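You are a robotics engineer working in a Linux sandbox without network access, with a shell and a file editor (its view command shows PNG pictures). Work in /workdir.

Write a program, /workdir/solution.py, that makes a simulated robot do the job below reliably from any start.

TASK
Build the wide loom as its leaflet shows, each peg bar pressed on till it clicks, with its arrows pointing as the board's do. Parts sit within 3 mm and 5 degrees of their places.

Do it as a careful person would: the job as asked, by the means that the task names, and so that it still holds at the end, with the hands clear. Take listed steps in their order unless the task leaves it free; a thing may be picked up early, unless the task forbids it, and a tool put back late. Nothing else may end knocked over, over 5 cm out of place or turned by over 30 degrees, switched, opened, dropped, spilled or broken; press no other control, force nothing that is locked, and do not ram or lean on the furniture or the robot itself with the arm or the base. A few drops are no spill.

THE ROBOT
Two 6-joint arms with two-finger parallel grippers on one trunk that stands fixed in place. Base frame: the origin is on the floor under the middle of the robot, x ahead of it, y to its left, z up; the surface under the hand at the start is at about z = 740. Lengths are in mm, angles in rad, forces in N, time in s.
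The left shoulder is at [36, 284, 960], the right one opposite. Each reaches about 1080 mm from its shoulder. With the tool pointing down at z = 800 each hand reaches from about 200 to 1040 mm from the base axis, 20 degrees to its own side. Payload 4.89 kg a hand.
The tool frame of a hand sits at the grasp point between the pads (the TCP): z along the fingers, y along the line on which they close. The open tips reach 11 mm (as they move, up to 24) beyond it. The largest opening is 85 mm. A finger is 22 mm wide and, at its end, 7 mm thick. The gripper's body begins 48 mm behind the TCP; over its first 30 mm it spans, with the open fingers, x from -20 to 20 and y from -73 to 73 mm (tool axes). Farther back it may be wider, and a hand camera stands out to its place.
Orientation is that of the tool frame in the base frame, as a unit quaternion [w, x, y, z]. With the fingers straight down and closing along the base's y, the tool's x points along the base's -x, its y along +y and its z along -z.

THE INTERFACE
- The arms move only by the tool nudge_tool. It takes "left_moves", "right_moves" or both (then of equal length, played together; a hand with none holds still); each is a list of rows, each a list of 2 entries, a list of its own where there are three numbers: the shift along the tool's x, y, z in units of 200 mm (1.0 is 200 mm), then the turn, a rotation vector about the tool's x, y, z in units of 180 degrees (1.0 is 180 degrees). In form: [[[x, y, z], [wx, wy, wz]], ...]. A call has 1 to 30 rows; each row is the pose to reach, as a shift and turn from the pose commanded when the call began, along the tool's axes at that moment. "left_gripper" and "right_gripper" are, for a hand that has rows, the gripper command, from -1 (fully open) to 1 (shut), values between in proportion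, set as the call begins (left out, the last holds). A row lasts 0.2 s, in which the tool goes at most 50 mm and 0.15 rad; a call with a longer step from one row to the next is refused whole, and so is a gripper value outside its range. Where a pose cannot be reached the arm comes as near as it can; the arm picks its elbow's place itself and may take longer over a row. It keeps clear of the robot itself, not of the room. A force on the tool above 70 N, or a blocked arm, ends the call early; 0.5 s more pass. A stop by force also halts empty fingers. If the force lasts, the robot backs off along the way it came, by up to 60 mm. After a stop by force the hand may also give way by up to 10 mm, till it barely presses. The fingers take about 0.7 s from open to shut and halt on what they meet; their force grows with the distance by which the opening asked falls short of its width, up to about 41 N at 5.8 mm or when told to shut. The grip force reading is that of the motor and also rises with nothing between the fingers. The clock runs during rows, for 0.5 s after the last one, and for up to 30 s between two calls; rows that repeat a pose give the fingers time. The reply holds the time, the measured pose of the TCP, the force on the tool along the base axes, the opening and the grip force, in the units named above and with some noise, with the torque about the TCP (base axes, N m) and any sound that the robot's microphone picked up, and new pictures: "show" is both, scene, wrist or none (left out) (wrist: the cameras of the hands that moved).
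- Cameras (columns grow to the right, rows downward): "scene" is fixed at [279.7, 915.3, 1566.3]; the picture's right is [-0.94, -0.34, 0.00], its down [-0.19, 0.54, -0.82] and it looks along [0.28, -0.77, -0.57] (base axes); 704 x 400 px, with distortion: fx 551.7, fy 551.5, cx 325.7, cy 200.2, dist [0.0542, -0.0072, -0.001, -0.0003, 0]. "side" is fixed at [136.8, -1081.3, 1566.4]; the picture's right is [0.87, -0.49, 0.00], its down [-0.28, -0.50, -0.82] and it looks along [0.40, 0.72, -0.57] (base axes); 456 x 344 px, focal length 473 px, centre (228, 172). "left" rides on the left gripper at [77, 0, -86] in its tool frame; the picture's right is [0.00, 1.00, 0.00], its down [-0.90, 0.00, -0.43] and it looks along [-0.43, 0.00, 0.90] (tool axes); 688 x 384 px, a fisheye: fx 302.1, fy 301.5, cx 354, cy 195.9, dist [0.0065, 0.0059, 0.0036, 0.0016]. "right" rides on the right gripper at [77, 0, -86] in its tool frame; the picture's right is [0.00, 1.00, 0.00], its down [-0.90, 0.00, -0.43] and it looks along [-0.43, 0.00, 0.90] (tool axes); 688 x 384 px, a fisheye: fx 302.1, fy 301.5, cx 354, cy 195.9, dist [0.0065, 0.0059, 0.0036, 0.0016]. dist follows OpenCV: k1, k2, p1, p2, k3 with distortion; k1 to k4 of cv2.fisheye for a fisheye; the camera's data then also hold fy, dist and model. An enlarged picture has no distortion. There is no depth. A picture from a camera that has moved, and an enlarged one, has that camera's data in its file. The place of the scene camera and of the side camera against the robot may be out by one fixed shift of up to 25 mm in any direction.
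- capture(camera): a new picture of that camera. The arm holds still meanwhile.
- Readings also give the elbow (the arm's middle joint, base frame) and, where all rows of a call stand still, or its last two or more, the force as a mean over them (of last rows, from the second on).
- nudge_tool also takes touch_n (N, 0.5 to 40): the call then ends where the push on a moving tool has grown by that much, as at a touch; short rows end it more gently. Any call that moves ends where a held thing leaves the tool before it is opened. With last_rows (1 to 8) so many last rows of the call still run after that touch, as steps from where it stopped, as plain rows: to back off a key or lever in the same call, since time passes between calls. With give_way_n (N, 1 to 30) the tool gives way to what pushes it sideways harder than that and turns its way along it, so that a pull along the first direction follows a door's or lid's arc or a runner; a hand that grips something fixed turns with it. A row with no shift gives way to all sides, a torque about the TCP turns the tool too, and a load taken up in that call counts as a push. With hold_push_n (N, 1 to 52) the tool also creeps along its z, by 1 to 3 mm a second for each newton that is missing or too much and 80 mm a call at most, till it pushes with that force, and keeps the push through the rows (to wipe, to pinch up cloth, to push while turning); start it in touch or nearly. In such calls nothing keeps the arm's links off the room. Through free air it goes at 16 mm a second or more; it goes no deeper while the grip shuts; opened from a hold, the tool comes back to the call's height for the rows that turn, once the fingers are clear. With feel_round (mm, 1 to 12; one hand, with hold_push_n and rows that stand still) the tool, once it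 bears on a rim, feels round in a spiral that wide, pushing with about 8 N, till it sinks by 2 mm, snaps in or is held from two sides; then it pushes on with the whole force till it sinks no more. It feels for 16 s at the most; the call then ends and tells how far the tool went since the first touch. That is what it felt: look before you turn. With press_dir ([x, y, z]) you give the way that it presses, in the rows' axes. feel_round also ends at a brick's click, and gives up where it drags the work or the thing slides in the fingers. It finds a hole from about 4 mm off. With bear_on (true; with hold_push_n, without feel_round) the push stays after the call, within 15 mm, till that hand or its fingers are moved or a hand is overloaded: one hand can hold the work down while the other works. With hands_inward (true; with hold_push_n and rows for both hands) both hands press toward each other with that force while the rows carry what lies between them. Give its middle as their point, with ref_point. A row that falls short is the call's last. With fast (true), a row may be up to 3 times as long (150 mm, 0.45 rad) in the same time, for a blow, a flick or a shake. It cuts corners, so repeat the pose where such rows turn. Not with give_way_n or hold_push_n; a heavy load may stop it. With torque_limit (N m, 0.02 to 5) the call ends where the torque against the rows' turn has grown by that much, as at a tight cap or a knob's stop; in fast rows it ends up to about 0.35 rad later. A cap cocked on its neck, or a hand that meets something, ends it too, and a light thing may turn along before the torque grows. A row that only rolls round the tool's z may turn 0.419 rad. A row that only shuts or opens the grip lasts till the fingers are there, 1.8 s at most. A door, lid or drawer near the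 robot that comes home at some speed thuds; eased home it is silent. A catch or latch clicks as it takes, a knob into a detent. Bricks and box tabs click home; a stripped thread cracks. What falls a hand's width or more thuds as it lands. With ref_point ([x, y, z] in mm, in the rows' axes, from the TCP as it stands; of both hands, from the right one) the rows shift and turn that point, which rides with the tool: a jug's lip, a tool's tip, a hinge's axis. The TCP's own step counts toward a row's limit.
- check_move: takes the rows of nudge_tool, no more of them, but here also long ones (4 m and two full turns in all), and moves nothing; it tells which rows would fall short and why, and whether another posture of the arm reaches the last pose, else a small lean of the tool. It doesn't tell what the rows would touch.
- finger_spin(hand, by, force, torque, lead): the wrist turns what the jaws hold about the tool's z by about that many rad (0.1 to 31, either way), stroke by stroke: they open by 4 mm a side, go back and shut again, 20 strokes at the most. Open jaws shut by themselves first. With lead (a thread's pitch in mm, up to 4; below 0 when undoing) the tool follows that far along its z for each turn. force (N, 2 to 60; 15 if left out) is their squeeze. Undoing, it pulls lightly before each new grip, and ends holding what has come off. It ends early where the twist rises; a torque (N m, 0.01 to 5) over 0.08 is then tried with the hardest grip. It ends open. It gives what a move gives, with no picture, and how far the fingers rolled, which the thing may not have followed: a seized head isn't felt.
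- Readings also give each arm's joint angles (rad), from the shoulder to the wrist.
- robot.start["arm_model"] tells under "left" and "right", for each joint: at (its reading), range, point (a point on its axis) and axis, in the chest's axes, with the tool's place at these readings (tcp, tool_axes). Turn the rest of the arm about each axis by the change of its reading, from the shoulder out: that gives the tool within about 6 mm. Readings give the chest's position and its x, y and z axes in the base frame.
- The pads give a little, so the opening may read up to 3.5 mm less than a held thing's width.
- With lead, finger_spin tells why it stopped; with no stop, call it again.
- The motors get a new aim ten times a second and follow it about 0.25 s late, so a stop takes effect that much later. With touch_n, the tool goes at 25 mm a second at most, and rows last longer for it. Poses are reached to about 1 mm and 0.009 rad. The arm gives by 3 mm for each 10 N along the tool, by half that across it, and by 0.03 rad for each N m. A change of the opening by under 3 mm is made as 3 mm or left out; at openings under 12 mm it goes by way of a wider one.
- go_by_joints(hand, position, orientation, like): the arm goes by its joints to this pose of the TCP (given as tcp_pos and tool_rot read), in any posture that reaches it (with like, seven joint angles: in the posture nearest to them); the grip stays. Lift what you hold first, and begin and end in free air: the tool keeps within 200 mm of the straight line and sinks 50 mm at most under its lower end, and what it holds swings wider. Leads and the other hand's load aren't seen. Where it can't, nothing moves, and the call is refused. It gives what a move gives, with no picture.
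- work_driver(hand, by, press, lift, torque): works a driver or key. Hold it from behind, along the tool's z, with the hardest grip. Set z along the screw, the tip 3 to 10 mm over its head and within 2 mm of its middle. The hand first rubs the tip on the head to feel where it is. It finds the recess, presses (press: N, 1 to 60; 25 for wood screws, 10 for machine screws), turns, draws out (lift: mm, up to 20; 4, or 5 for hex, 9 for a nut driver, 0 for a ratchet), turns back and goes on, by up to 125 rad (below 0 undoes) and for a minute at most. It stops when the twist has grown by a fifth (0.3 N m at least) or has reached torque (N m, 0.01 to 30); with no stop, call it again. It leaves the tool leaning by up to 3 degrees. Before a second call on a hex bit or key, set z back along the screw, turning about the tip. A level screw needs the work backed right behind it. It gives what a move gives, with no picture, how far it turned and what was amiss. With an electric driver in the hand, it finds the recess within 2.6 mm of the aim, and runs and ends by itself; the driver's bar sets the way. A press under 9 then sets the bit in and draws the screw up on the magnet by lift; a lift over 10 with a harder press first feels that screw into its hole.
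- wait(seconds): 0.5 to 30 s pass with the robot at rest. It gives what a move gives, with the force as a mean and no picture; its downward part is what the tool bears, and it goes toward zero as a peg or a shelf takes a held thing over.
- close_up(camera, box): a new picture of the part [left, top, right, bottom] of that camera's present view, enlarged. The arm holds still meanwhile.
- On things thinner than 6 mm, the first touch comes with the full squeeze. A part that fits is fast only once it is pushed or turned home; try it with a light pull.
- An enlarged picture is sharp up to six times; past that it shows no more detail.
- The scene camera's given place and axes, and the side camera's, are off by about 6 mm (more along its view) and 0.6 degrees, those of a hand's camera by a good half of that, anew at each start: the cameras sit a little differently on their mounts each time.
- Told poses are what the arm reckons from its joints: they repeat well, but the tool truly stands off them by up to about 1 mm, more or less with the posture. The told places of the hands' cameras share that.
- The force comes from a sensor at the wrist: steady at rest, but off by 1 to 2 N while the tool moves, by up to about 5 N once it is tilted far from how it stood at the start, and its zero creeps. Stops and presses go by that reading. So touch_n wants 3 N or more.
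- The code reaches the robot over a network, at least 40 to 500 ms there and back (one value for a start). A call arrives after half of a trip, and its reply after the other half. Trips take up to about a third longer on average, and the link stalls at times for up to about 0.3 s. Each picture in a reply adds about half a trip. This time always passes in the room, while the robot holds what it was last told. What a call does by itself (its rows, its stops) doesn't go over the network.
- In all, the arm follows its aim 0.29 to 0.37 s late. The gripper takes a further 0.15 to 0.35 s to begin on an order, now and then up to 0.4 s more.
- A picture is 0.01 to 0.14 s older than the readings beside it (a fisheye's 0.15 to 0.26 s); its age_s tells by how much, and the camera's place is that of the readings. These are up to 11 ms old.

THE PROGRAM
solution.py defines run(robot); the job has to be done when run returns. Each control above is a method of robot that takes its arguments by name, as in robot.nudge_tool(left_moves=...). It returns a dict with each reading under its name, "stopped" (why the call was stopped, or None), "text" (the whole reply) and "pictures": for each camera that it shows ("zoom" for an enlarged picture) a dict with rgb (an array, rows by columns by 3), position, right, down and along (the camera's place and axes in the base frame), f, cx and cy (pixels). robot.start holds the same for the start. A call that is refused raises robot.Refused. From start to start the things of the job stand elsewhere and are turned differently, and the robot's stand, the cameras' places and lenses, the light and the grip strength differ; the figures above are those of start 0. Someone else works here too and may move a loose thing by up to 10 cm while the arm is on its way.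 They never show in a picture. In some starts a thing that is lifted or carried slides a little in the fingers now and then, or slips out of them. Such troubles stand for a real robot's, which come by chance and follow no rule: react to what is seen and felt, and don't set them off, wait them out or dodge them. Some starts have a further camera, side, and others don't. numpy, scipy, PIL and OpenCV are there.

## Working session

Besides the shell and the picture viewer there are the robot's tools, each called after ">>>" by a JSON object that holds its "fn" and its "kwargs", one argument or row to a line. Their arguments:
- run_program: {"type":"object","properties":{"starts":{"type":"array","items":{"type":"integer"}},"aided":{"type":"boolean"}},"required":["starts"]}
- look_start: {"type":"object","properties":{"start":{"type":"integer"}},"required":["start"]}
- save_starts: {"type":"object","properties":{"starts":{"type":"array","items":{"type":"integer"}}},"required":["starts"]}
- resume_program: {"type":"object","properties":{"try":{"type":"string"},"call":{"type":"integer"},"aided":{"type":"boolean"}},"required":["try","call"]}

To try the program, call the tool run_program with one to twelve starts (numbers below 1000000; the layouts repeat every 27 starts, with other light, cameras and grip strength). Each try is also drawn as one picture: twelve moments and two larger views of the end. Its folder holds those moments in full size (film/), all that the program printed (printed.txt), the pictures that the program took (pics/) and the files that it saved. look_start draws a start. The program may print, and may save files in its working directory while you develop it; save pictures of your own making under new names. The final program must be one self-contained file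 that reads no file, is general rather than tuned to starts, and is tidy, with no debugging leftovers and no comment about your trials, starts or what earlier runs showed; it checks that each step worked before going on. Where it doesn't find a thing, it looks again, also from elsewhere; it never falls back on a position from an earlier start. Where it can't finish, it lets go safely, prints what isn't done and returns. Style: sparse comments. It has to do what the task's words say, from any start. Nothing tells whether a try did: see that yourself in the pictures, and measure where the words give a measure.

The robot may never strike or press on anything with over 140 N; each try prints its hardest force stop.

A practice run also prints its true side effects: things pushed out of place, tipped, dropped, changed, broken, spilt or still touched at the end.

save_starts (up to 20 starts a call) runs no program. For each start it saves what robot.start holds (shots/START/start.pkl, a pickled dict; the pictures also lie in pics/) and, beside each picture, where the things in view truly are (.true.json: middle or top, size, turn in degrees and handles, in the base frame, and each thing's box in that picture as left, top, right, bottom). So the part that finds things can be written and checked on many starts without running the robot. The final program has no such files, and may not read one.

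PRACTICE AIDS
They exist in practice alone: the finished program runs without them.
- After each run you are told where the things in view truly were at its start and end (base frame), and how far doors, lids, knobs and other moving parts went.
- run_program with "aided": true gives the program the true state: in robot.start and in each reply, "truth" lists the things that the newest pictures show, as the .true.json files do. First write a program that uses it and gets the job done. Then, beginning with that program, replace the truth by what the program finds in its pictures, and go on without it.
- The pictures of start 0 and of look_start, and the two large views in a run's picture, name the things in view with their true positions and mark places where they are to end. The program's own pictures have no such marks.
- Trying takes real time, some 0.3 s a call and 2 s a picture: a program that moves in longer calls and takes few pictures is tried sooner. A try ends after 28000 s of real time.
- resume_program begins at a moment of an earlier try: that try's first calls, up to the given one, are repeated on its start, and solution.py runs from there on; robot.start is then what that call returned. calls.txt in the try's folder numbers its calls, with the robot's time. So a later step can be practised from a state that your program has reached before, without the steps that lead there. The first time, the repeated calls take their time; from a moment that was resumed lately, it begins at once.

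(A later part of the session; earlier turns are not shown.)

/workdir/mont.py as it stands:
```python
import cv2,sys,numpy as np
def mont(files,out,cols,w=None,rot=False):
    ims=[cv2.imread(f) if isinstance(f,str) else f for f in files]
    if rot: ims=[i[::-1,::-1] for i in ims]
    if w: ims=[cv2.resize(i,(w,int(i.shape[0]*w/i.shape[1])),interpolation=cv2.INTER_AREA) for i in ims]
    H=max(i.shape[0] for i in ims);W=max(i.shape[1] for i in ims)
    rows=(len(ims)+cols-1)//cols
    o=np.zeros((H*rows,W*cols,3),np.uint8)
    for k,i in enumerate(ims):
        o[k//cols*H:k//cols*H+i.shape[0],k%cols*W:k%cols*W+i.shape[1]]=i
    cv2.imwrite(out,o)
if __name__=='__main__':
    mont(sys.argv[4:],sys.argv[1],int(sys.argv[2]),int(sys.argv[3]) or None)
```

View /workdir/pics/a.png

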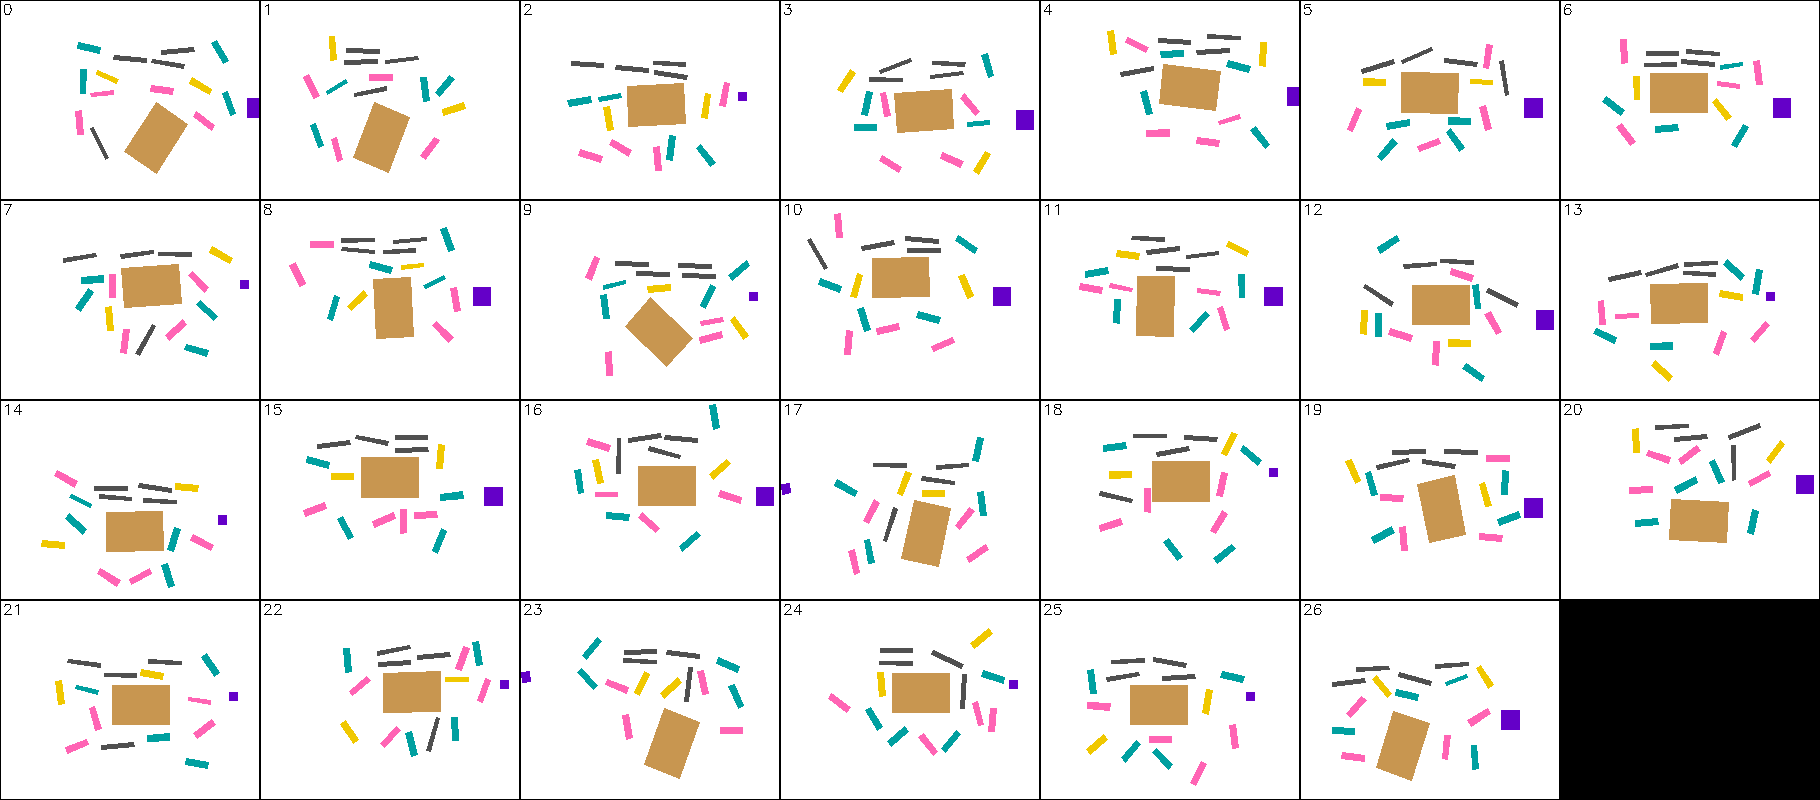

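View /workdir/pics/b.png

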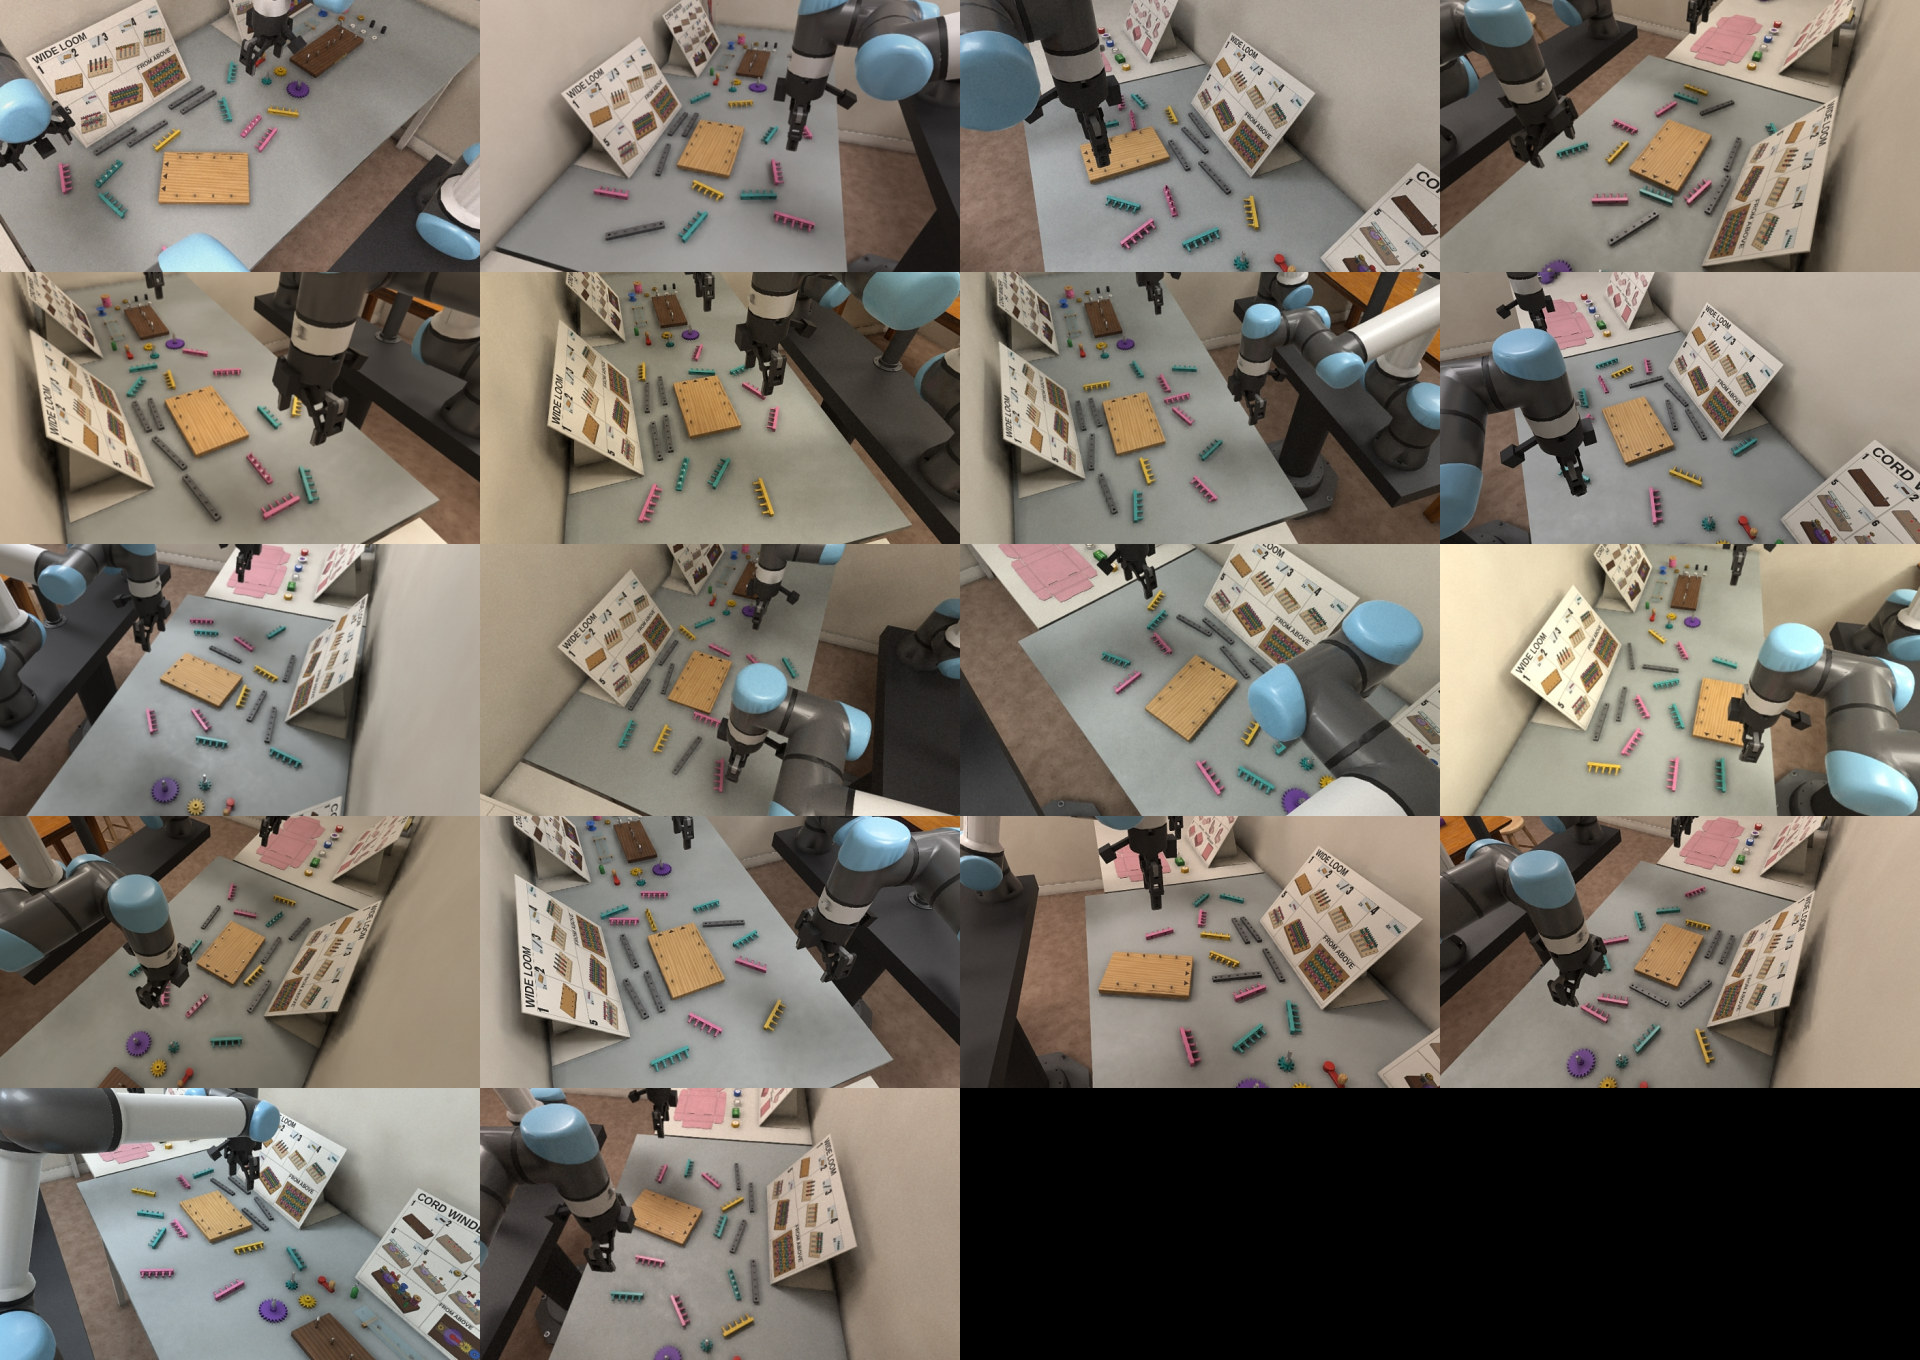

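```bash
mkdir -p /workdir/dev && cd /workdir/dev && cat > ex0.py <<'E'
import numpy as np, cv2
from scipy.spatial.transform import Rotation as Rot
DOWN = np.diag([-1., 1, -1])
def rv(v): return Rot.from_rotvec(v).as_matrix()
def rz(d): return rv([0,0,np.radians(d)])
def ry(d): return rv([0,np.radians(d),0])
def rx(d): return rv([np.radians(d),0,0])
def proj(c, P):
    d = np.array(P) - c['position']
    x, y, z = d @ c['right'], d @ c['down'], d @ c['along']
    rr = np.hypot(x, y); t = np.arctan2(rr, z); k = c['dist']
    if c['model']!='fisheye': return c['cx']+c['f']*x/z, c['cy']+c['f']*y/z
    td = t * (1 + k[0]*t**2 + k[1]*t**4 + k[2]*t**6 + k[3]*t**8)
    return c['cx'] + c['f']*td*x/rr, c['cy'] + c['fy']*td*y/rr
class X:
    def __init__(s, robot):
        s.robot=robot; s.r=robot.start
    def pose(s,h):
        q = s.r[h + '_tool_rot']
        return np.array(s.r[h + '_tcp_pos'], float), Rot.from_quat([q[1], q[2], q[3], q[0]]).as_matrix()
    def log(s,h,tag=''):
        r=s.r
        extra=[l for l in r['text'].split('\n') if not l.startswith(('left','right','chest','clock'))]
        print(tag,r['clock'],r[h+'_tcp_pos'],r[h+'_tool_rot'],'F',r[h+'_force'],'T',r[h+'_wrist_torque'],'gap',r[h+'_finger_gap'],r[h+'_grip_force'],r['stopped'],extra)
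    def go(s,h,p,R=None,step=45,grip=None,tag='',hold=0,**kw):
        p0, R0 = s.pose(h)
        if R is None: R=R0
        d = R0.T @ (np.array(p) - p0)
        w = Rot.from_matrix(R0.T @ R).as_rotvec()
        n = int(min(30-hold,max(1, np.ceil(np.linalg.norm(d) / step), np.ceil(np.linalg.norm(w) / 0.14))))
        rows = [[list(d * (i + 1) / n / 200), list(w * (i + 1) / n / np.pi)] for i in range(n)]
        rows+=[rows[-1]]*hold
        if grip is not None: kw[h+'_gripper']=1-2*grip/85
        s.r=s.robot.nudge_tool(**{h + '_moves': rows}, **kw)
        if tag: s.log(h,tag)
    def grip(s,h,w,tag='grip'):
        s.r=s.robot.nudge_tool(**{h + '_moves': [[[0,0,0],[0,0,0]]], h+'_gripper':1-2*w/85})
        s.log(h,tag)
    def zoom(s,cam,P,half):
        c=s.robot.capture(camera=cam)['pictures'][cam]
        u,v=proj(c,P); H,W=c['rgb'].shape[:2]
        box = [int(max(0,u-half)), int(max(0,v-half)), int(min(W,u+half)), int(min(H,v+half))]
        return s.robot.close_up(camera=cam, box=box)
E
cat > e1.py <<'E'
def run(robot):
    x=X(robot); h='right'
    # the left camera looks at the right hand
    x.go('right',[600,-100,900],DOWN,tag='a')
    x.go('right',[600,-100,900],DOWN,tag='a2')
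    x.go('right',[600,-100,900],DOWN,tag='a3')
    x.go('right',[600.5,-100,900],DOWN,tag='a4')
    x.go('right',[600.5,-100.5,900],DOWN,tag='a5')
    x.go('left',[600,200,900],rx(-55)@rz(-90)@DOWN,tag='b')
    x.zoom('left',[600,-100,960],110)
    x.grip('right',13)
    x.go('right',[600,-100,900],rz(90)@DOWN,tag='c')
    x.zoom('left',[600,-100,960],110)
    x.grip('right',53)
    x.zoom('left',[600,-100,960],110)
    x.go('left',[550,300,1000],DOWN,tag='b')
    # yellow bar
    c=np.array([675,-247,748.]); Xb=rz(170)[:,0]; u=rz(80)[:,0]
    R0=rz(80+180)@DOWN   # tool x toward the pegs
    x.go(h,[650,-200,880],rz(0)@DOWN)
    R=R0@ry(-30)
    print('R',R.round(2),u)
    tip=c+u*6+[0,0,-1]
    tcp=tip-R[:,2]*21
    x.go(h,tcp-R[:,2]*70,R,tag='pre')
    x.go(h,tcp-R[:,2]*30,R,tag='pre2')
    x.zoom(h,c,120)
    x.go(h,tcp,R,step=5,touch_n=5,tag='in')
    x.zoom(h,c,120)
    x.grip(h,0)
    x.zoom(h,c,120)
    x.go(h,tcp+[0,0,60],R,step=15,tag='up')
    x.zoom(h,c+[0,0,60],120)
    x.go(h,tcp+[0,0,60],R0@ry(55),tag='turn')
    x.zoom(h,x.pose(h)[0]+x.pose(h)[1][:,2]*20,120)
    x.zoom('side',x.pose(h)[0],50)
    x.go(h,tcp+[0,0,0],step=5,touch_n=4,tag='down')
    x.zoom('side',x.pose(h)[0],50)
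    x.grip(h,53)
    p,R=x.pose(h)
    x.go(h,p+[0,0,50],step=10,tag='off')
    x.zoom(h,p,120)
E
cat ex0.py e1.py > ../solution.py
```

```text
(no output)
```

>>> {"fn": "run_program", "kwargs": {
  "starts": [2],
  "aided": true
}}

```text
start 2: the program crashed; ended at 39 s after 34 calls; force stops 0; side effects: wl bar5 is still touched; picture: runs/006_start2/film.png
truly, at the start (base frame, mm): loom board middle [679.0, -28.0, 755.0], turned -87.0 degrees; stud rail middle [804.0, -92.0, 748.0], turned -8.0 degrees; stud rail middle [850.0, 275.0, 748.0], turned 177.0 degrees; stud rail middle [852.0, -86.0, 748.0], turned -3.0 degrees; stud rail middle [830.0, 78.0, 748.0], turned -6.0 degrees; pink peg bar middle [453.0, -33.0, 748.0], turned -177.0 degrees; pink peg bar middle [465.0, 262.0, 748.0], turned 74.0 degrees; teal peg bar middle [467.0, -246.0, 748.0], turned 40.0 degrees; teal peg bar middle [693.0, 310.0, 748.0], turned -79.0 degrees; yellow peg bar middle [675.0, -247.0, 748.0], turned 170.0 degrees; yellow peg bar middle [622.0, 183.0, 748.0], turned 10.0 degrees; teal peg bar middle [498.0, -93.0, 748.0], turned 171.0 degrees; teal peg bar middle [711.0, 177.0, 753.0], turned -80.0 degrees; pink peg bar middle [500.0, 130.0, 748.0], turned -120.0 degrees; pink peg bar middle [724.0, -329.0, 748.0], turned 169.0 degrees; small gear middle [716.0, -405.0, 768.0], turned -90.0 degrees
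truly, at the end (base frame, mm): loom board middle [679.0, -28.0, 755.0], turned -87.0 degrees; stud rail middle [804.0, -92.0, 748.0], turned -8.0 degrees; stud rail middle [850.0, 275.0, 748.0], turned 177.0 degrees; stud rail middle [852.0, -86.0, 748.0], turned -3.0 degrees; stud rail middle [830.0, 78.0, 748.0], turned -6.0 degrees; pink peg bar middle [453.0, -33.0, 748.0], turned -177.0 degrees; pink peg bar middle [465.0, 262.0, 748.0], turned 74.0 degrees; teal peg bar middle [467.0, -246.0, 748.0], turned 40.0 degrees; teal peg bar middle [693.0, 310.0, 748.0], turned -79.0 degrees; yellow peg bar middle [681.0, -216.0, 805.0], turned 170.0 degrees; yellow peg bar middle [622.0, 183.0, 748.0], turned 10.0 degrees; teal peg bar middle [498.0, -93.0, 748.0], turned 171.0 degrees; teal peg bar middle [711.0, 177.0, 753.0], turned -80.0 degrees; pink peg bar middle [500.0, 130.0, 748.0], turned -120.0 degrees; pink peg bar middle [724.0, -329.0, 748.0], turned 169.0 degrees; small gear middle [716.0, -405.0, 768.0], turned -90.0 degrees
0, 0.0] F [-0.3, 0.1, 0.3] T [-0.02, -0.06, 0.0] gap 85.2 0.0 None []
a3 3.6 [600.4, -100.4, 900.1] [0.0, 0.0, 1.0, 0.0] F [-0.5, -0.2, 0.2] T [0.02, -0.08, 0.0] gap 85.2 0.1 None []
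a4 4.5 [600.6, -99.3, 900.0] [0.0, 0.0, 1.0, 0.0] F [-0.5, 0.4, 0.1] T [-0.07, -0.08, 0.01] gap 85.2 0.2 None []
a5 5.5 [600.3, -100.4, 900.3] [0.0, 0.0, 1.0, 0.0] F [-0.5, 0.0, 0.4] T [-0.01, -0.07, 0.0] gap 85.2 0.0 None []
b 8.8 [599.9, 199.8, 900.2] [0.329, 0.625, 0.627, -0.328] F [0.7, -0.9, 1.9] T [0.33, 0.06, -0.08] gap 85.2 0.1 None []
grip 11.0 [600.3, -100.2, 900.2] [0.0, 0.0, 1.0, 0.0] F [-0.2, 0.3, 0.3] T [-0.06, -0.03, 0.0] gap 12.4 0.0 None []
c 14.1 [600.1, -100.0, 899.5] [0.001, 0.708, -0.706, -0.001] F [-0.5, -0.3, 0.1] T [0.03, -0.06, -0.01] gap 12.4 0.1 None []
grip 16.1 [600.2, -100.0, 899.5] [0.001, 0.707, -0.707, -0.001] F [-0.6, -0.3, 0.6] T [0.04, -0.07, 0.0] gap 52.4 0.0 None []
b 20.0 [550.2, 299.8, 1001.2] [0.0, 0.003, 1.0, 0.001] F [-0.3, 0.0, -0.1] T [0.01, -0.03, -0.01] gap 85.2 0.1 None []
R [[ 0.15  0.98 -0.09]
 [ 0.85 -0.17 -0.49]
 [-0.5   0.   -0.87]] [0.17364818 0.98480775 0.        ]
pre 26.4 [683.5, -196.4, 826.1] [0.169, 0.74, 0.62, -0.197] F [-1.3, -1.0, 2.3] T [0.26, -0.23, 0.07] gap 52.4 0.1 None []
pre2 27.4 [680.5, -215.2, 791.5] [0.166, 0.74, 0.621, -0.199] F [-0.9, -1.3, 2.5] T [0.33, -0.18, 0.05] gap 52.4 0.0 None []
in 29.9 [677.3, -231.2, 764.3] [0.166, 0.74, 0.621, -0.199] F [-0.9, -0.8, 2.8] T [0.28, -0.16, 0.06] gap 52.4 0.1 None []
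grip 32.3 [677.6, -231.1, 764.5] [0.166, 0.739, 0.621, -0.199] F [-0.9, -0.8, 2.4] T [0.23, -0.17, 0.06] gap 47.3 40.8 None []
up 34.5 [678.1, -231.5, 824.8] [0.165, 0.74, 0.621, -0.199] F [-1.0, -1.2, 1.6] T [0.25, -0.17, 0.04] gap 47.3 40.7 None []
turn 37.9 [677.8, -230.7, 825.9] [-0.295, 0.679, 0.57, 0.357] F [2.0, 1.2, -1.6] T [0.1, 0.24, 0.27] gap 47.3 40.3 None []
Traceback (most recent call last):
  File "solution.py", line 79, in run
    x.zoom('side',x.pose(h)[0],50)
    ~~~~~~^^^^^^^^^^^^^^^^^^^^^^^^
  File "solution.py", line 41, in zoom
    u,v=proj(c,P); H,W=c['rgb'].shape[:2]
        ~~~~^^^^^
  File "solution.py", line 11, in proj
    rr = np.hypot(x, y); t = np.arctan2(rr, z); k = c['dist']
                                                    ~^^^^^^^^
KeyError: 'dist'
```

```bash
cd /workdir; ls runs/006_start2/pics | grep zoom.png | tr '\n' ' '; python3 -c "
from mont import *
import glob
mont(sorted(glob.glob('runs/006_start2/pics/*zoom.png')),'pics/a.png',4,440)
"
```

```text
009_zoom.png 014_zoom.png 018_zoom.png 025_zoom.png 029_zoom.png 032_zoom.png 035_zoom.png 039_zoom.png 
```

View /workdir/pics/a.png

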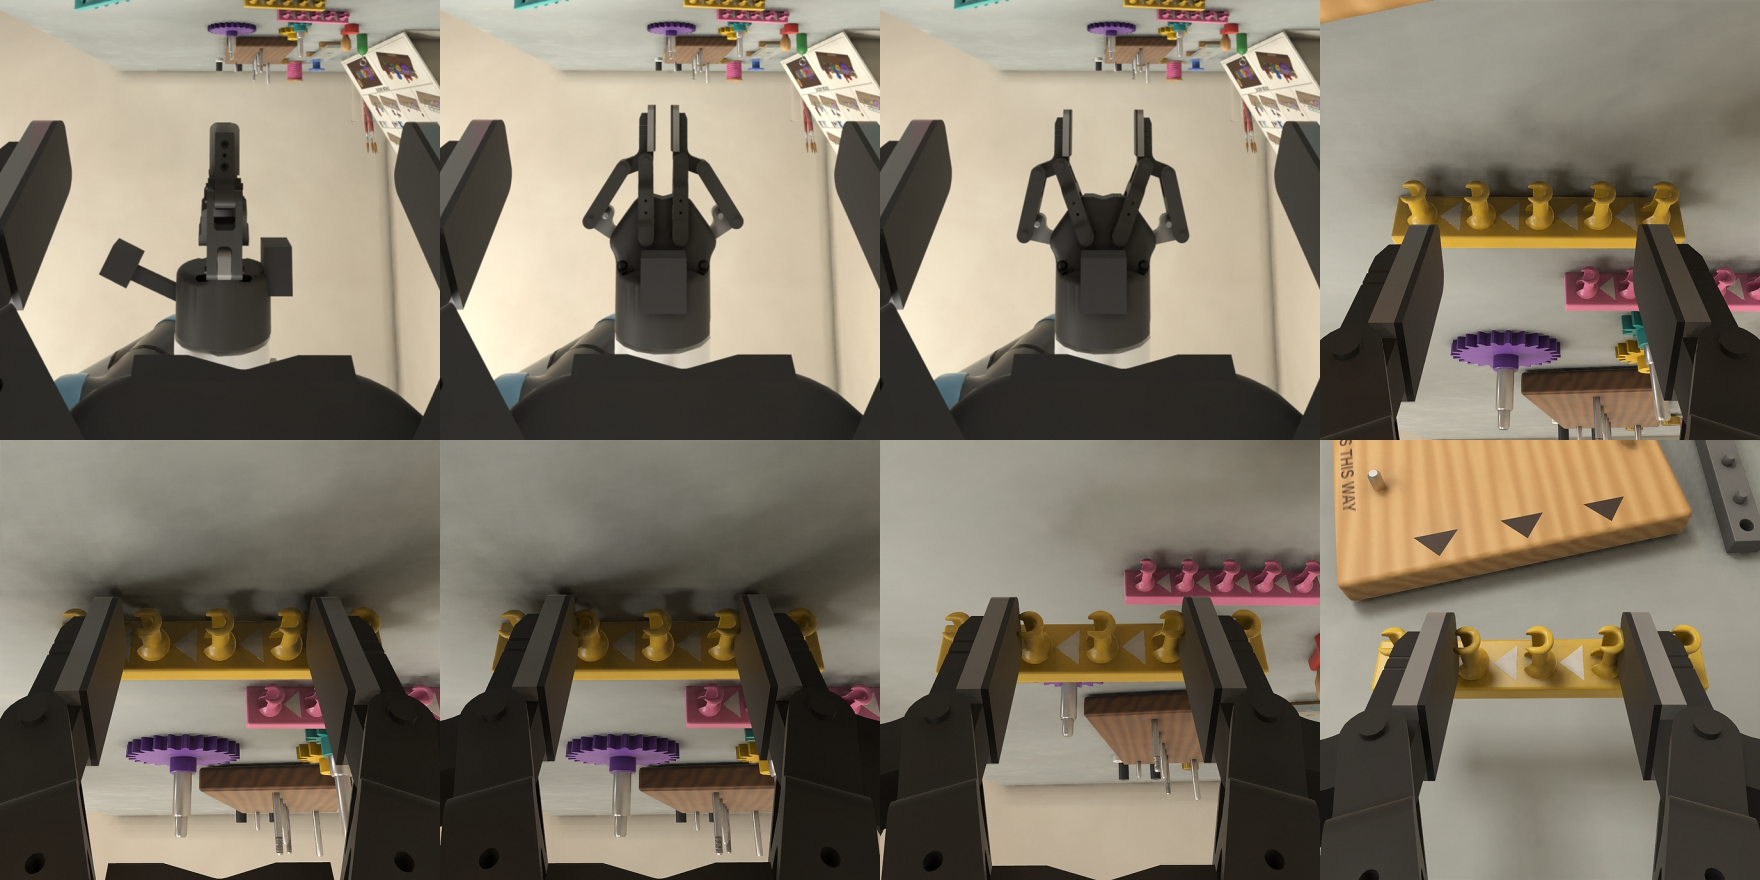

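```bash
cd /workdir/dev && sed -i "s/k = c\['dist'\]/k = c.get('dist')/; s/if c\['model'\]!='fisheye'/if c.get('model')!='fisheye'/" ex0.py && cat > e2.py <<'E'
def run(robot):
    x=X(robot); h='right'
    print([t for t in robot.start['truth'] if 'leaf' in t['name']])
    p,R=x.pose(h)
    x.go(h,p-[0,0,70],step=5,touch_n=4,tag='down')
    x.zoom('side',x.pose(h)[0],40)
    x.grip(h,53)
    x.zoom('side',x.pose(h)[0],40)
    p,R=x.pose(h)
    x.go(h,p+[0,0,50],step=10,tag='off')
    z=x.zoom(h,p,120)
    print([t for t in z['truth'] if 'yellow' in t['name']])
    x.go(h,[600,-200,900],DOWN)
    for w in (0,26,53):
        x.grip(h,w)
        x.go(h,[570,-200,775],DOWN)
        x.go(h,[570,-200,750],DOWN,step=1,touch_n=4,tag='table %d'%w)
        x.go(h,[570,-200,790],DOWN)
    x.grip(h,0)
    x.go(h,[679,-28,810],DOWN);x.go(h,[679,-28,792],DOWN)
    x.go(h,[679,-28,772],DOWN,step=1,touch_n=4,tag='board')
    x.go(h,[679,-28,850],DOWN)
    x.go(h,[760,-100,1050],ry(-20)@DOWN)
    z=robot.capture(camera=h)
    print([t for t in z['truth'] if 'leaf' in t['name']])
    x.go(h,[600,-350,1000],DOWN)
    h='left'
    R=rz(10)@DOWN
    for w in (53,50.5):
        x.go(h,[711,177,830],R,grip=w)
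        x.go(h,[711,177,795],R)
        x.zoom(h,[711,177,760],130)
        x.go(h,[711,177,765],R,step=1,touch_n=4,tag='pegs %d'%w)
        x.zoom(h,[711,177,760],130)
        x.go(h,[711,177,800],R,step=5)
    x.go(h,[711,177,780],R,step=5,grip=53,tag='x')
    for w in (50,47,44,0):
        x.grip(h,w)
    x.grip(h,53)
    x.go(h,[711,177,830],R)
E
cat ex0.py e2.py > ../solution.py; tail -5 ../runs/006_start2/calls.txt
```

```text
30 34.8 s close_up
31 37.9 s nudge_tool
32 38.0 s capture
33 38.2 s close_up
34 38.4 s capture
```

>>> {"fn": "resume_program", "kwargs": {
  "try": "006_start2",
  "call": 33,
  "aided": true
}}

```text
start 2: the program ran to its end; ended at 113 s after 53 calls; force stops 0; side effects: none; picture: runs/007_start2/film.png
truly, at the start (base frame, mm): loom board middle [679.0, -28.0, 755.0], turned -87.0 degrees; stud rail middle [804.0, -92.0, 748.0], turned -8.0 degrees; stud rail middle [850.0, 275.0, 748.0], turned 177.0 degrees; stud rail middle [852.0, -86.0, 748.0], turned -3.0 degrees; stud rail middle [830.0, 78.0, 748.0], turned -6.0 degrees; pink peg bar middle [453.0, -33.0, 748.0], turned -177.0 degrees; pink peg bar middle [465.0, 262.0, 748.0], turned 74.0 degrees; teal peg bar middle [467.0, -246.0, 748.0], turned 40.0 degrees; teal peg bar middle [693.0, 310.0, 748.0], turned -79.0 degrees; yellow peg bar middle [675.0, -247.0, 748.0], turned 170.0 degrees; yellow peg bar middle [622.0, 183.0, 748.0], turned 10.0 degrees; teal peg bar middle [498.0, -93.0, 748.0], turned 171.0 degrees; teal peg bar middle [711.0, 177.0, 753.0], turned -80.0 degrees; pink peg bar middle [500.0, 130.0, 748.0], turned -120.0 degrees; pink peg bar middle [724.0, -329.0, 748.0], turned 169.0 degrees; small gear middle [716.0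, -405.0, 768.0], turned -90.0 degrees
truly, at the end (base frame, mm): loom board middle [679.0, -28.0, 755.0], turned -87.0 degrees; stud rail middle [804.0, -92.0, 748.0], turned -8.0 degrees; stud rail middle [850.0, 275.0, 748.0], turned 177.0 degrees; stud rail middle [852.0, -86.0, 748.0], turned -3.0 degrees; stud rail middle [830.0, 78.0, 748.0], turned -6.0 degrees; pink peg bar middle [453.0, -33.0, 748.0], turned -177.0 degrees; pink peg bar middle [465.0, 262.0, 748.0], turned 74.0 degrees; teal peg bar middle [467.0, -246.0, 748.0], turned 40.0 degrees; teal peg bar middle [693.0, 310.0, 748.0], turned -79.0 degrees; yellow peg bar middle [679.0, -216.0, 753.0], turned 170.0 degrees; yellow peg bar middle [622.0, 183.0, 748.0], turned 10.0 degrees; teal peg bar middle [498.0, -93.0, 748.0], turned 171.0 degrees; teal peg bar middle [711.0, 176.0, 753.0], turned -80.0 degrees; pink peg bar middle [500.0, 130.0, 748.0], turned -120.0 degrees; pink peg bar middle [724.0, -329.0, 748.0], turned 169.0 degrees; large gear middle [616.0, -455.0, 767.0], turned -90.0 degrees
nd): the force on the tool changed by as much as was asked; the commanded pose now lies on the row's line, as far along as the tool got"]
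grip 73.0 [570.6, -199.1, 790.2] [0.0, -0.001, 1.0, 0.0] F [-0.3, -0.2, -0.1] T [0.03, -0.05, -0.01] gap 0.0 31.6 None []
board 78.9 [679.2, -28.2, 784.0] [0.0, -0.001, 1.0, 0.0] F [-0.1, 0.2, 0.5] T [-0.03, -0.02, 0.01] gap 0.0 31.4 stopped in row 13 (right hand): the force on the tool changed by as much as was asked; the commanded pose now lies on the row's line, as far along as the tool got ["stopped in row 13 (right hand): the force on the tool changed by as much as was asked; the commanded pose now lies on the row's line, as far along as the tool got"]
[{'name': 'loom leaflet', 'centre': [977.0, -34.0, 873.0], 'size': [420.0, 193.0, 265.0], 'yaw': -90.0, 'tilt': 0, 'foot_top_z': [740.0, 1005.0]}]
pegs 53 92.2 [711.3, 177.5, 780.3] [0.002, -0.084, 0.996, -0.004] F [-0.2, -0.1, 0.7] T [0.01, -0.04, 0.01] gap 53.2 0.0 stopped in row 18 (left hand): the force on the tool changed by as much as was asked; the commanded pose now lies on the row's line, as far along as the tool got ["stopped in row 18 (left hand): the force on the tool changed by as much as was asked; the commanded pose now lies on the row's line, as far along as the tool got"]
pegs 50 101.3 [711.1, 176.4, 780.4] [-0.001, -0.088, 0.996, -0.001] F [-0.5, 0.3, 0.2] T [-0.03, -0.08, 0.02] gap 50.3 0.1 stopped in row 18 (left hand): the force on the tool changed by as much as was asked; the commanded pose now lies on the row's line, as far along as the tool got ["stopped in row 18 (left hand): the force on the tool changed by as much as was asked; the commanded pose now lies on the row's line, as far along as the tool got"]
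x 104.8 [710.5, 177.1, 780.9] [0.0, -0.088, 0.996, -0.002] F [-0.4, 0.1, 0.5] T [-0.03, -0.04, 0.01] gap 53.2 0.0 None []
grip 106.3 [710.6, 177.0, 780.9] [0.0, -0.088, 0.996, -0.002] F [-0.3, 0.0, 0.3] T [0.0, -0.03, 0.01] gap 50.3 0.1 None []
grip 107.8 [710.6, 177.0, 780.9] [0.0, -0.088, 0.996, -0.002] F [-0.3, 0.3, 0.3] T [-0.04, -0.03, 0.0] gap 47.3 0.2 None []
grip 109.2 [710.7, 177.0, 781.1] [0.001, -0.088, 0.996, -0.002] F [0.0, -0.2, 2.3] T [0.05, -0.05, -0.01] gap 47.3 19.9 None []
grip 110.5 [710.6, 177.0, 781.1] [0.001, -0.088, 0.996, -0.002] F [-0.9, 0.3, 3.5] T [-0.08, -0.06, 0.01] gap 47.3 39.6 None []
grip 111.8 [710.6, 176.9, 780.3] [0.001, -0.088, 0.996, -0.002] F [-0.3, 0.1, 1.0] T [-0.01, -0.02, 0.0] gap 52.9 0.2 None []
```

```bash
cd /workdir; cut -c1-130 runs/007_start2/printed.txt | head -12; python3 -c "
from mont import *
import glob
mont(sorted(glob.glob('runs/007_start2/pics/*zoom.png'))[-7:],'pics/a.png',4,440)
"
```

```text
[]
down 41.5 [677.5, -230.4, 774.7] [-0.294, 0.679, 0.57, 0.356] F [2.1, 1.2, -1.3] T [0.06, 0.25, 0.28] gap 47.3 40.4 stopped in row
grip 43.7 [677.5, -230.4, 774.9] [-0.294, 0.679, 0.571, 0.356] F [2.0, 1.1, -1.3] T [0.08, 0.23, 0.27] gap 52.9 0.1 None []
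off 45.8 [677.6, -230.7, 824.9] [-0.294, 0.68, 0.57, 0.356] F [1.8, 0.7, -2.0] T [0.19, 0.19, 0.25] gap 52.9 0.0 None []
[{'name': 'yellow peg bar', 'centre': [679.0, -216.0, 753.0], 'size': [99.0, 16.0, 26.0], 'yaw': 170.0, 'tilt': 0, 'foot_top_z': [
grip 51.7 [600.6, -200.2, 899.9] [-0.002, -0.001, 1.0, 0.002] F [0.0, -0.1, 0.0] T [0.04, -0.01, 0.02] gap 0.0 32.8 None []
table 0 56.5 [569.8, -200.0, 764.2] [0.001, -0.001, 1.0, 0.001] F [-0.3, 0.0, 0.8] T [0.0, -0.05, 0.02] gap 0.0 33.2 stopped in ro
grip 58.9 [569.9, -200.1, 790.1] [0.0, 0.002, 1.0, -0.003] F [-0.5, 0.0, 0.0] T [0.01, -0.09, -0.01] gap 26.0 0.1 None []
table 26 63.2 [570.9, -200.0, 764.0] [0.0, -0.001, 1.0, 0.0] F [-0.3, -0.2, 0.8] T [-0.01, -0.08, 0.02] gap 26.0 0.0 stopped in ro
grip 65.6 [569.5, -200.3, 790.2] [0.0, -0.001, 1.0, 0.0] F [-0.5, -0.1, -0.3] T [0.01, -0.08, 0.01] gap 52.9 0.1 None []
table 53 70.5 [570.4, -200.3, 760.4] [0.0, 0.004, 1.0, 0.0] F [-0.3, 0.3, 0.9] T [-0.02, -0.03, 0.02] gap 52.9 0.0 stopped in row 
grip 73.0 [570.6, -199.1, 790.2] [0.0, -0.001, 1.0, 0.0] F [-0.3, -0.2, -0.1] T [0.03, -0.05, -0.01] gap 0.0 31.6 None []
```

View /workdir/pics/a.png

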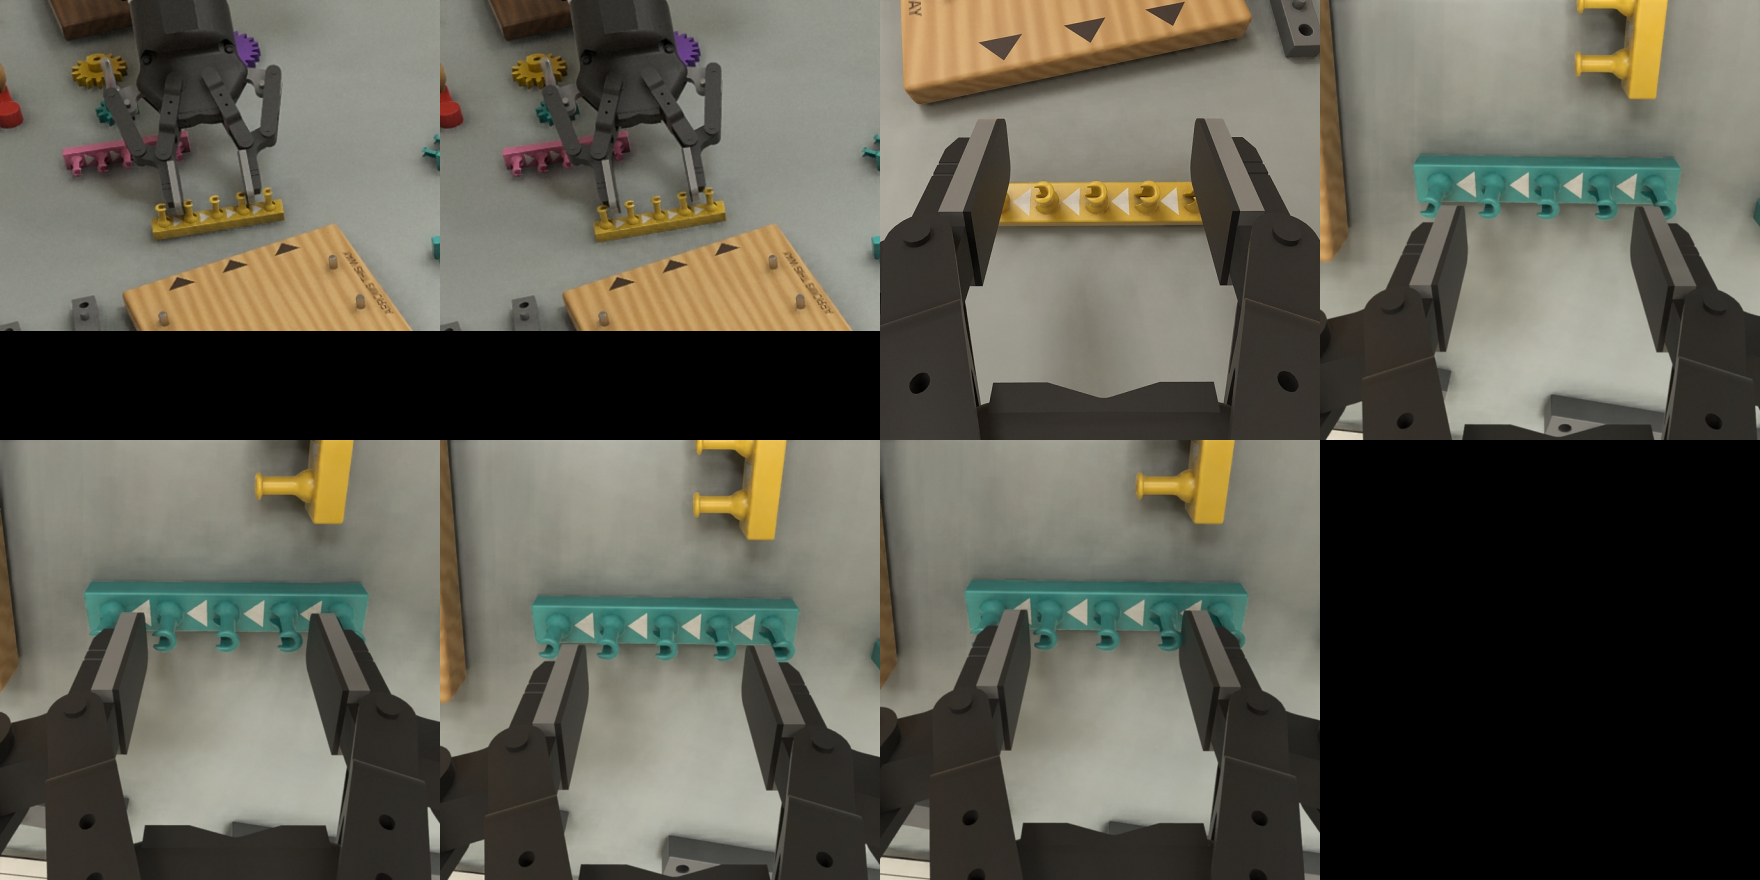

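```bash
cd /workdir
cd dev; cat > e3.py <<'E'
def run(robot):
    x=X(robot)
    T={}
    for t in robot.start['truth']: T.setdefault(t['name'],[]).append(t)
    b=np.array(T['loom board'][0]['centre']); b[2]=760
    for h in ('right','left'):
        if h=='right': x.go('left',[500,450,1050],DOWN)
        else: x.go('right',[500,-450,1050],DOWN)
        for yaw,z,back in ((0,960,0),(80,940,0),(160,900,0),(80,860,-40),(0,860,0),(-80,900,0),(-150,940,0),(0,1000,0)):
            if h=='left': yaw=-yaw
            R=rz(yaw)@DOWN
            if abs(yaw)==150: x.go(h,[b[0],b[1],z],R)
            x.go(h,np.array([b[0],b[1],z])-R[:,0]*20,R,hold=1)
            robot.close_up(camera=h,box=[162,0,546,384]); x.log(h)
    h='left'
    # close views of pin, stud, peg
    x.go(h,[640,0,850],rz(0)@DOWN)
    x.go(h,[640,0,815],ry(-40)@rz(0)@DOWN,hold=1)
    x.zoom(h,[742,0,765],40)
    x.go(h,[700,80,850],ry(-40)@rz(0)@DOWN,hold=1)
    x.go(h,[770,100,820],ry(-40)@rz(0)@DOWN,hold=1)
    x.zoom(h,[830,80,753],60)
    x.go(h,[700,100,900],DOWN)
    x.go(h,[699,183,820],DOWN,hold=1)
    x.zoom(h,[622,183,748],130)
    x.zoom(h,[622,183,748],60)
    x.go(h,[788,177,800],DOWN,hold=1)
    x.zoom(h,[711,177,760],60)
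    x.go(h,[700,177,1000],DOWN,hold=1)
E
cat ex0.py e3.py > ../solution.py
```

```text
(no output)
```

>>> {"fn": "run_program", "kwargs": {
  "starts": [2],
  "aided": true
}}

```text
start 2: the program ran to its end; ended at 78 s after 54 calls; force stops 0; side effects: none; picture: runs/008_start2/film.png
truly, at the start (base frame, mm): loom board middle [679.0, -28.0, 755.0], turned -87.0 degrees; stud rail middle [804.0, -92.0, 748.0], turned -8.0 degrees; stud rail middle [850.0, 275.0, 748.0], turned 177.0 degrees; stud rail middle [852.0, -86.0, 748.0], turned -3.0 degrees; stud rail middle [830.0, 78.0, 748.0], turned -6.0 degrees; pink peg bar middle [453.0, -33.0, 748.0], turned -177.0 degrees; pink peg bar middle [465.0, 262.0, 748.0], turned 74.0 degrees; teal peg bar middle [467.0, -246.0, 748.0], turned 40.0 degrees; teal peg bar middle [693.0, 310.0, 748.0], turned -79.0 degrees; yellow peg bar middle [675.0, -247.0, 748.0], turned 170.0 degrees; yellow peg bar middle [622.0, 183.0, 748.0], turned 10.0 degrees; teal peg bar middle [498.0, -93.0, 748.0], turned 171.0 degrees; teal peg bar middle [711.0, 177.0, 753.0], turned -80.0 degrees; pink peg bar middle [500.0, 130.0, 748.0], turned -120.0 degrees; pink peg bar middle [724.0, -329.0, 748.0], turned 169.0 degrees; small gear middle [716.0, -405.0, 768.0], turned -90.0 degrees
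truly, at the end (base frame, mm): loom board middle [679.0, -28.0, 755.0], turned -87.0 degrees; stud rail middle [804.0, -92.0, 748.0], turned -8.0 degrees; stud rail middle [850.0, 275.0, 748.0], turned 177.0 degrees; stud rail middle [852.0, -86.0, 748.0], turned -3.0 degrees; stud rail middle [830.0, 78.0, 748.0], turned -6.0 degrees; pink peg bar middle [453.0, -33.0, 748.0], turned -177.0 degrees; pink peg bar middle [465.0, 262.0, 748.0], turned 74.0 degrees; teal peg bar middle [467.0, -246.0, 748.0], turned 40.0 degrees; teal peg bar middle [693.0, 310.0, 748.0], turned -79.0 degrees; yellow peg bar middle [675.0, -247.0, 748.0], turned 170.0 degrees; yellow peg bar middle [622.0, 183.0, 748.0], turned 10.0 degrees; teal peg bar middle [498.0, -93.0, 748.0], turned 171.0 degrees; teal peg bar middle [711.0, 177.0, 753.0], turned -80.0 degrees; pink peg bar middle [500.0, 130.0, 748.0], turned -120.0 degrees; pink peg bar middle [724.0, -329.0, 748.0], turned 169.0 degrees; large gear middle [616.0, -455.0, 767.0], turned -90.0 degrees
 4.0 [698.7, -27.9, 960.1] [0.0, 0.0, 1.0, 0.0] F [0.1, -0.1, 0.4] T [0.0, 0.0, 0.01] gap 85.2 0.1 None []
 7.1 [682.8, -8.7, 939.1] [-0.001, -0.644, 0.765, -0.001] F [-0.2, -0.2, 0.2] T [0.04, -0.03, 0.02] gap 85.2 0.2 None []
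 10.3 [660.1, -20.3, 900.8] [-0.001, 0.985, -0.175, -0.001] F [-0.2, 0.1, 0.3] T [-0.01, -0.04, 0.0] gap 85.2 0.0 None []
 13.4 [682.4, -8.6, 859.7] [0.0, -0.641, 0.767, 0.0] F [-0.4, 0.0, 0.2] T [0.0, -0.07, 0.03] gap 85.2 0.1 None []
 16.6 [699.9, -27.8, 860.6] [0.001, -0.002, 1.0, -0.001] F [-0.5, 0.2, 0.1] T [-0.03, -0.07, 0.0] gap 85.2 0.0 None []
 19.9 [682.2, -47.6, 899.4] [-0.001, 0.642, 0.766, 0.001] F [-0.2, 0.5, -0.1] T [-0.05, -0.02, -0.01] gap 85.2 0.1 None []
 23.9 [661.8, -38.8, 940.0] [0.0, 0.966, 0.258, 0.002] F [-0.2, 0.4, 0.1] T [-0.06, -0.03, 0.02] gap 85.2 0.0 None []
 28.8 [699.4, -27.1, 999.8] [-0.002, -0.002, 1.0, -0.001] F [-0.8, -0.3, 0.1] T [0.01, -0.11, 0.01] gap 85.2 0.1 None []
 35.6 [698.7, -27.8, 959.8] [0.0, 0.0, 1.0, 0.0] F [-0.2, 0.2, 0.2] T [-0.02, -0.04, -0.01] gap 85.2 0.1 None []
 38.7 [683.1, -48.1, 940.3] [-0.001, 0.644, 0.765, -0.001] F [-0.2, 0.5, 0.1] T [-0.07, -0.01, 0.01] gap 85.2 0.1 None []
 41.9 [659.5, -34.1, 899.1] [0.002, 0.984, 0.176, 0.0] F [-0.3, 0.1, 0.3] T [-0.01, -0.04, 0.0] gap 85.2 0.1 None []
 45.1 [682.7, -47.5, 860.3] [-0.001, 0.644, 0.765, 0.001] F [-0.3, 0.1, 0.0] T [-0.01, -0.03, 0.01] gap 85.2 0.1 None []
 48.3 [698.8, -28.6, 859.9] [0.001, 0.0, 1.0, 0.0] F [-0.3, -0.1, -0.3] T [0.04, -0.04, -0.01] gap 85.2 0.0 None []
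 51.4 [682.8, -8.2, 900.5] [0.002, -0.643, 0.765, 0.0] F [-0.1, -0.1, -0.5] T [0.02, -0.02, -0.02] gap 85.2 0.1 None []
 56.2 [661.7, -18.7, 939.2] [0.0, 0.965, -0.263, -0.002] F [0.1, 0.2, -0.2] T [-0.01, 0.02, -0.01] gap 85.2 0.1 None []
 62.0 [698.3, -27.4, 1000.7] [0.001, -0.007, 1.0, -0.001] F [-0.3, -0.1, 0.1] T [0.01, -0.04, -0.02] gap 85.2 0.1 None []
```

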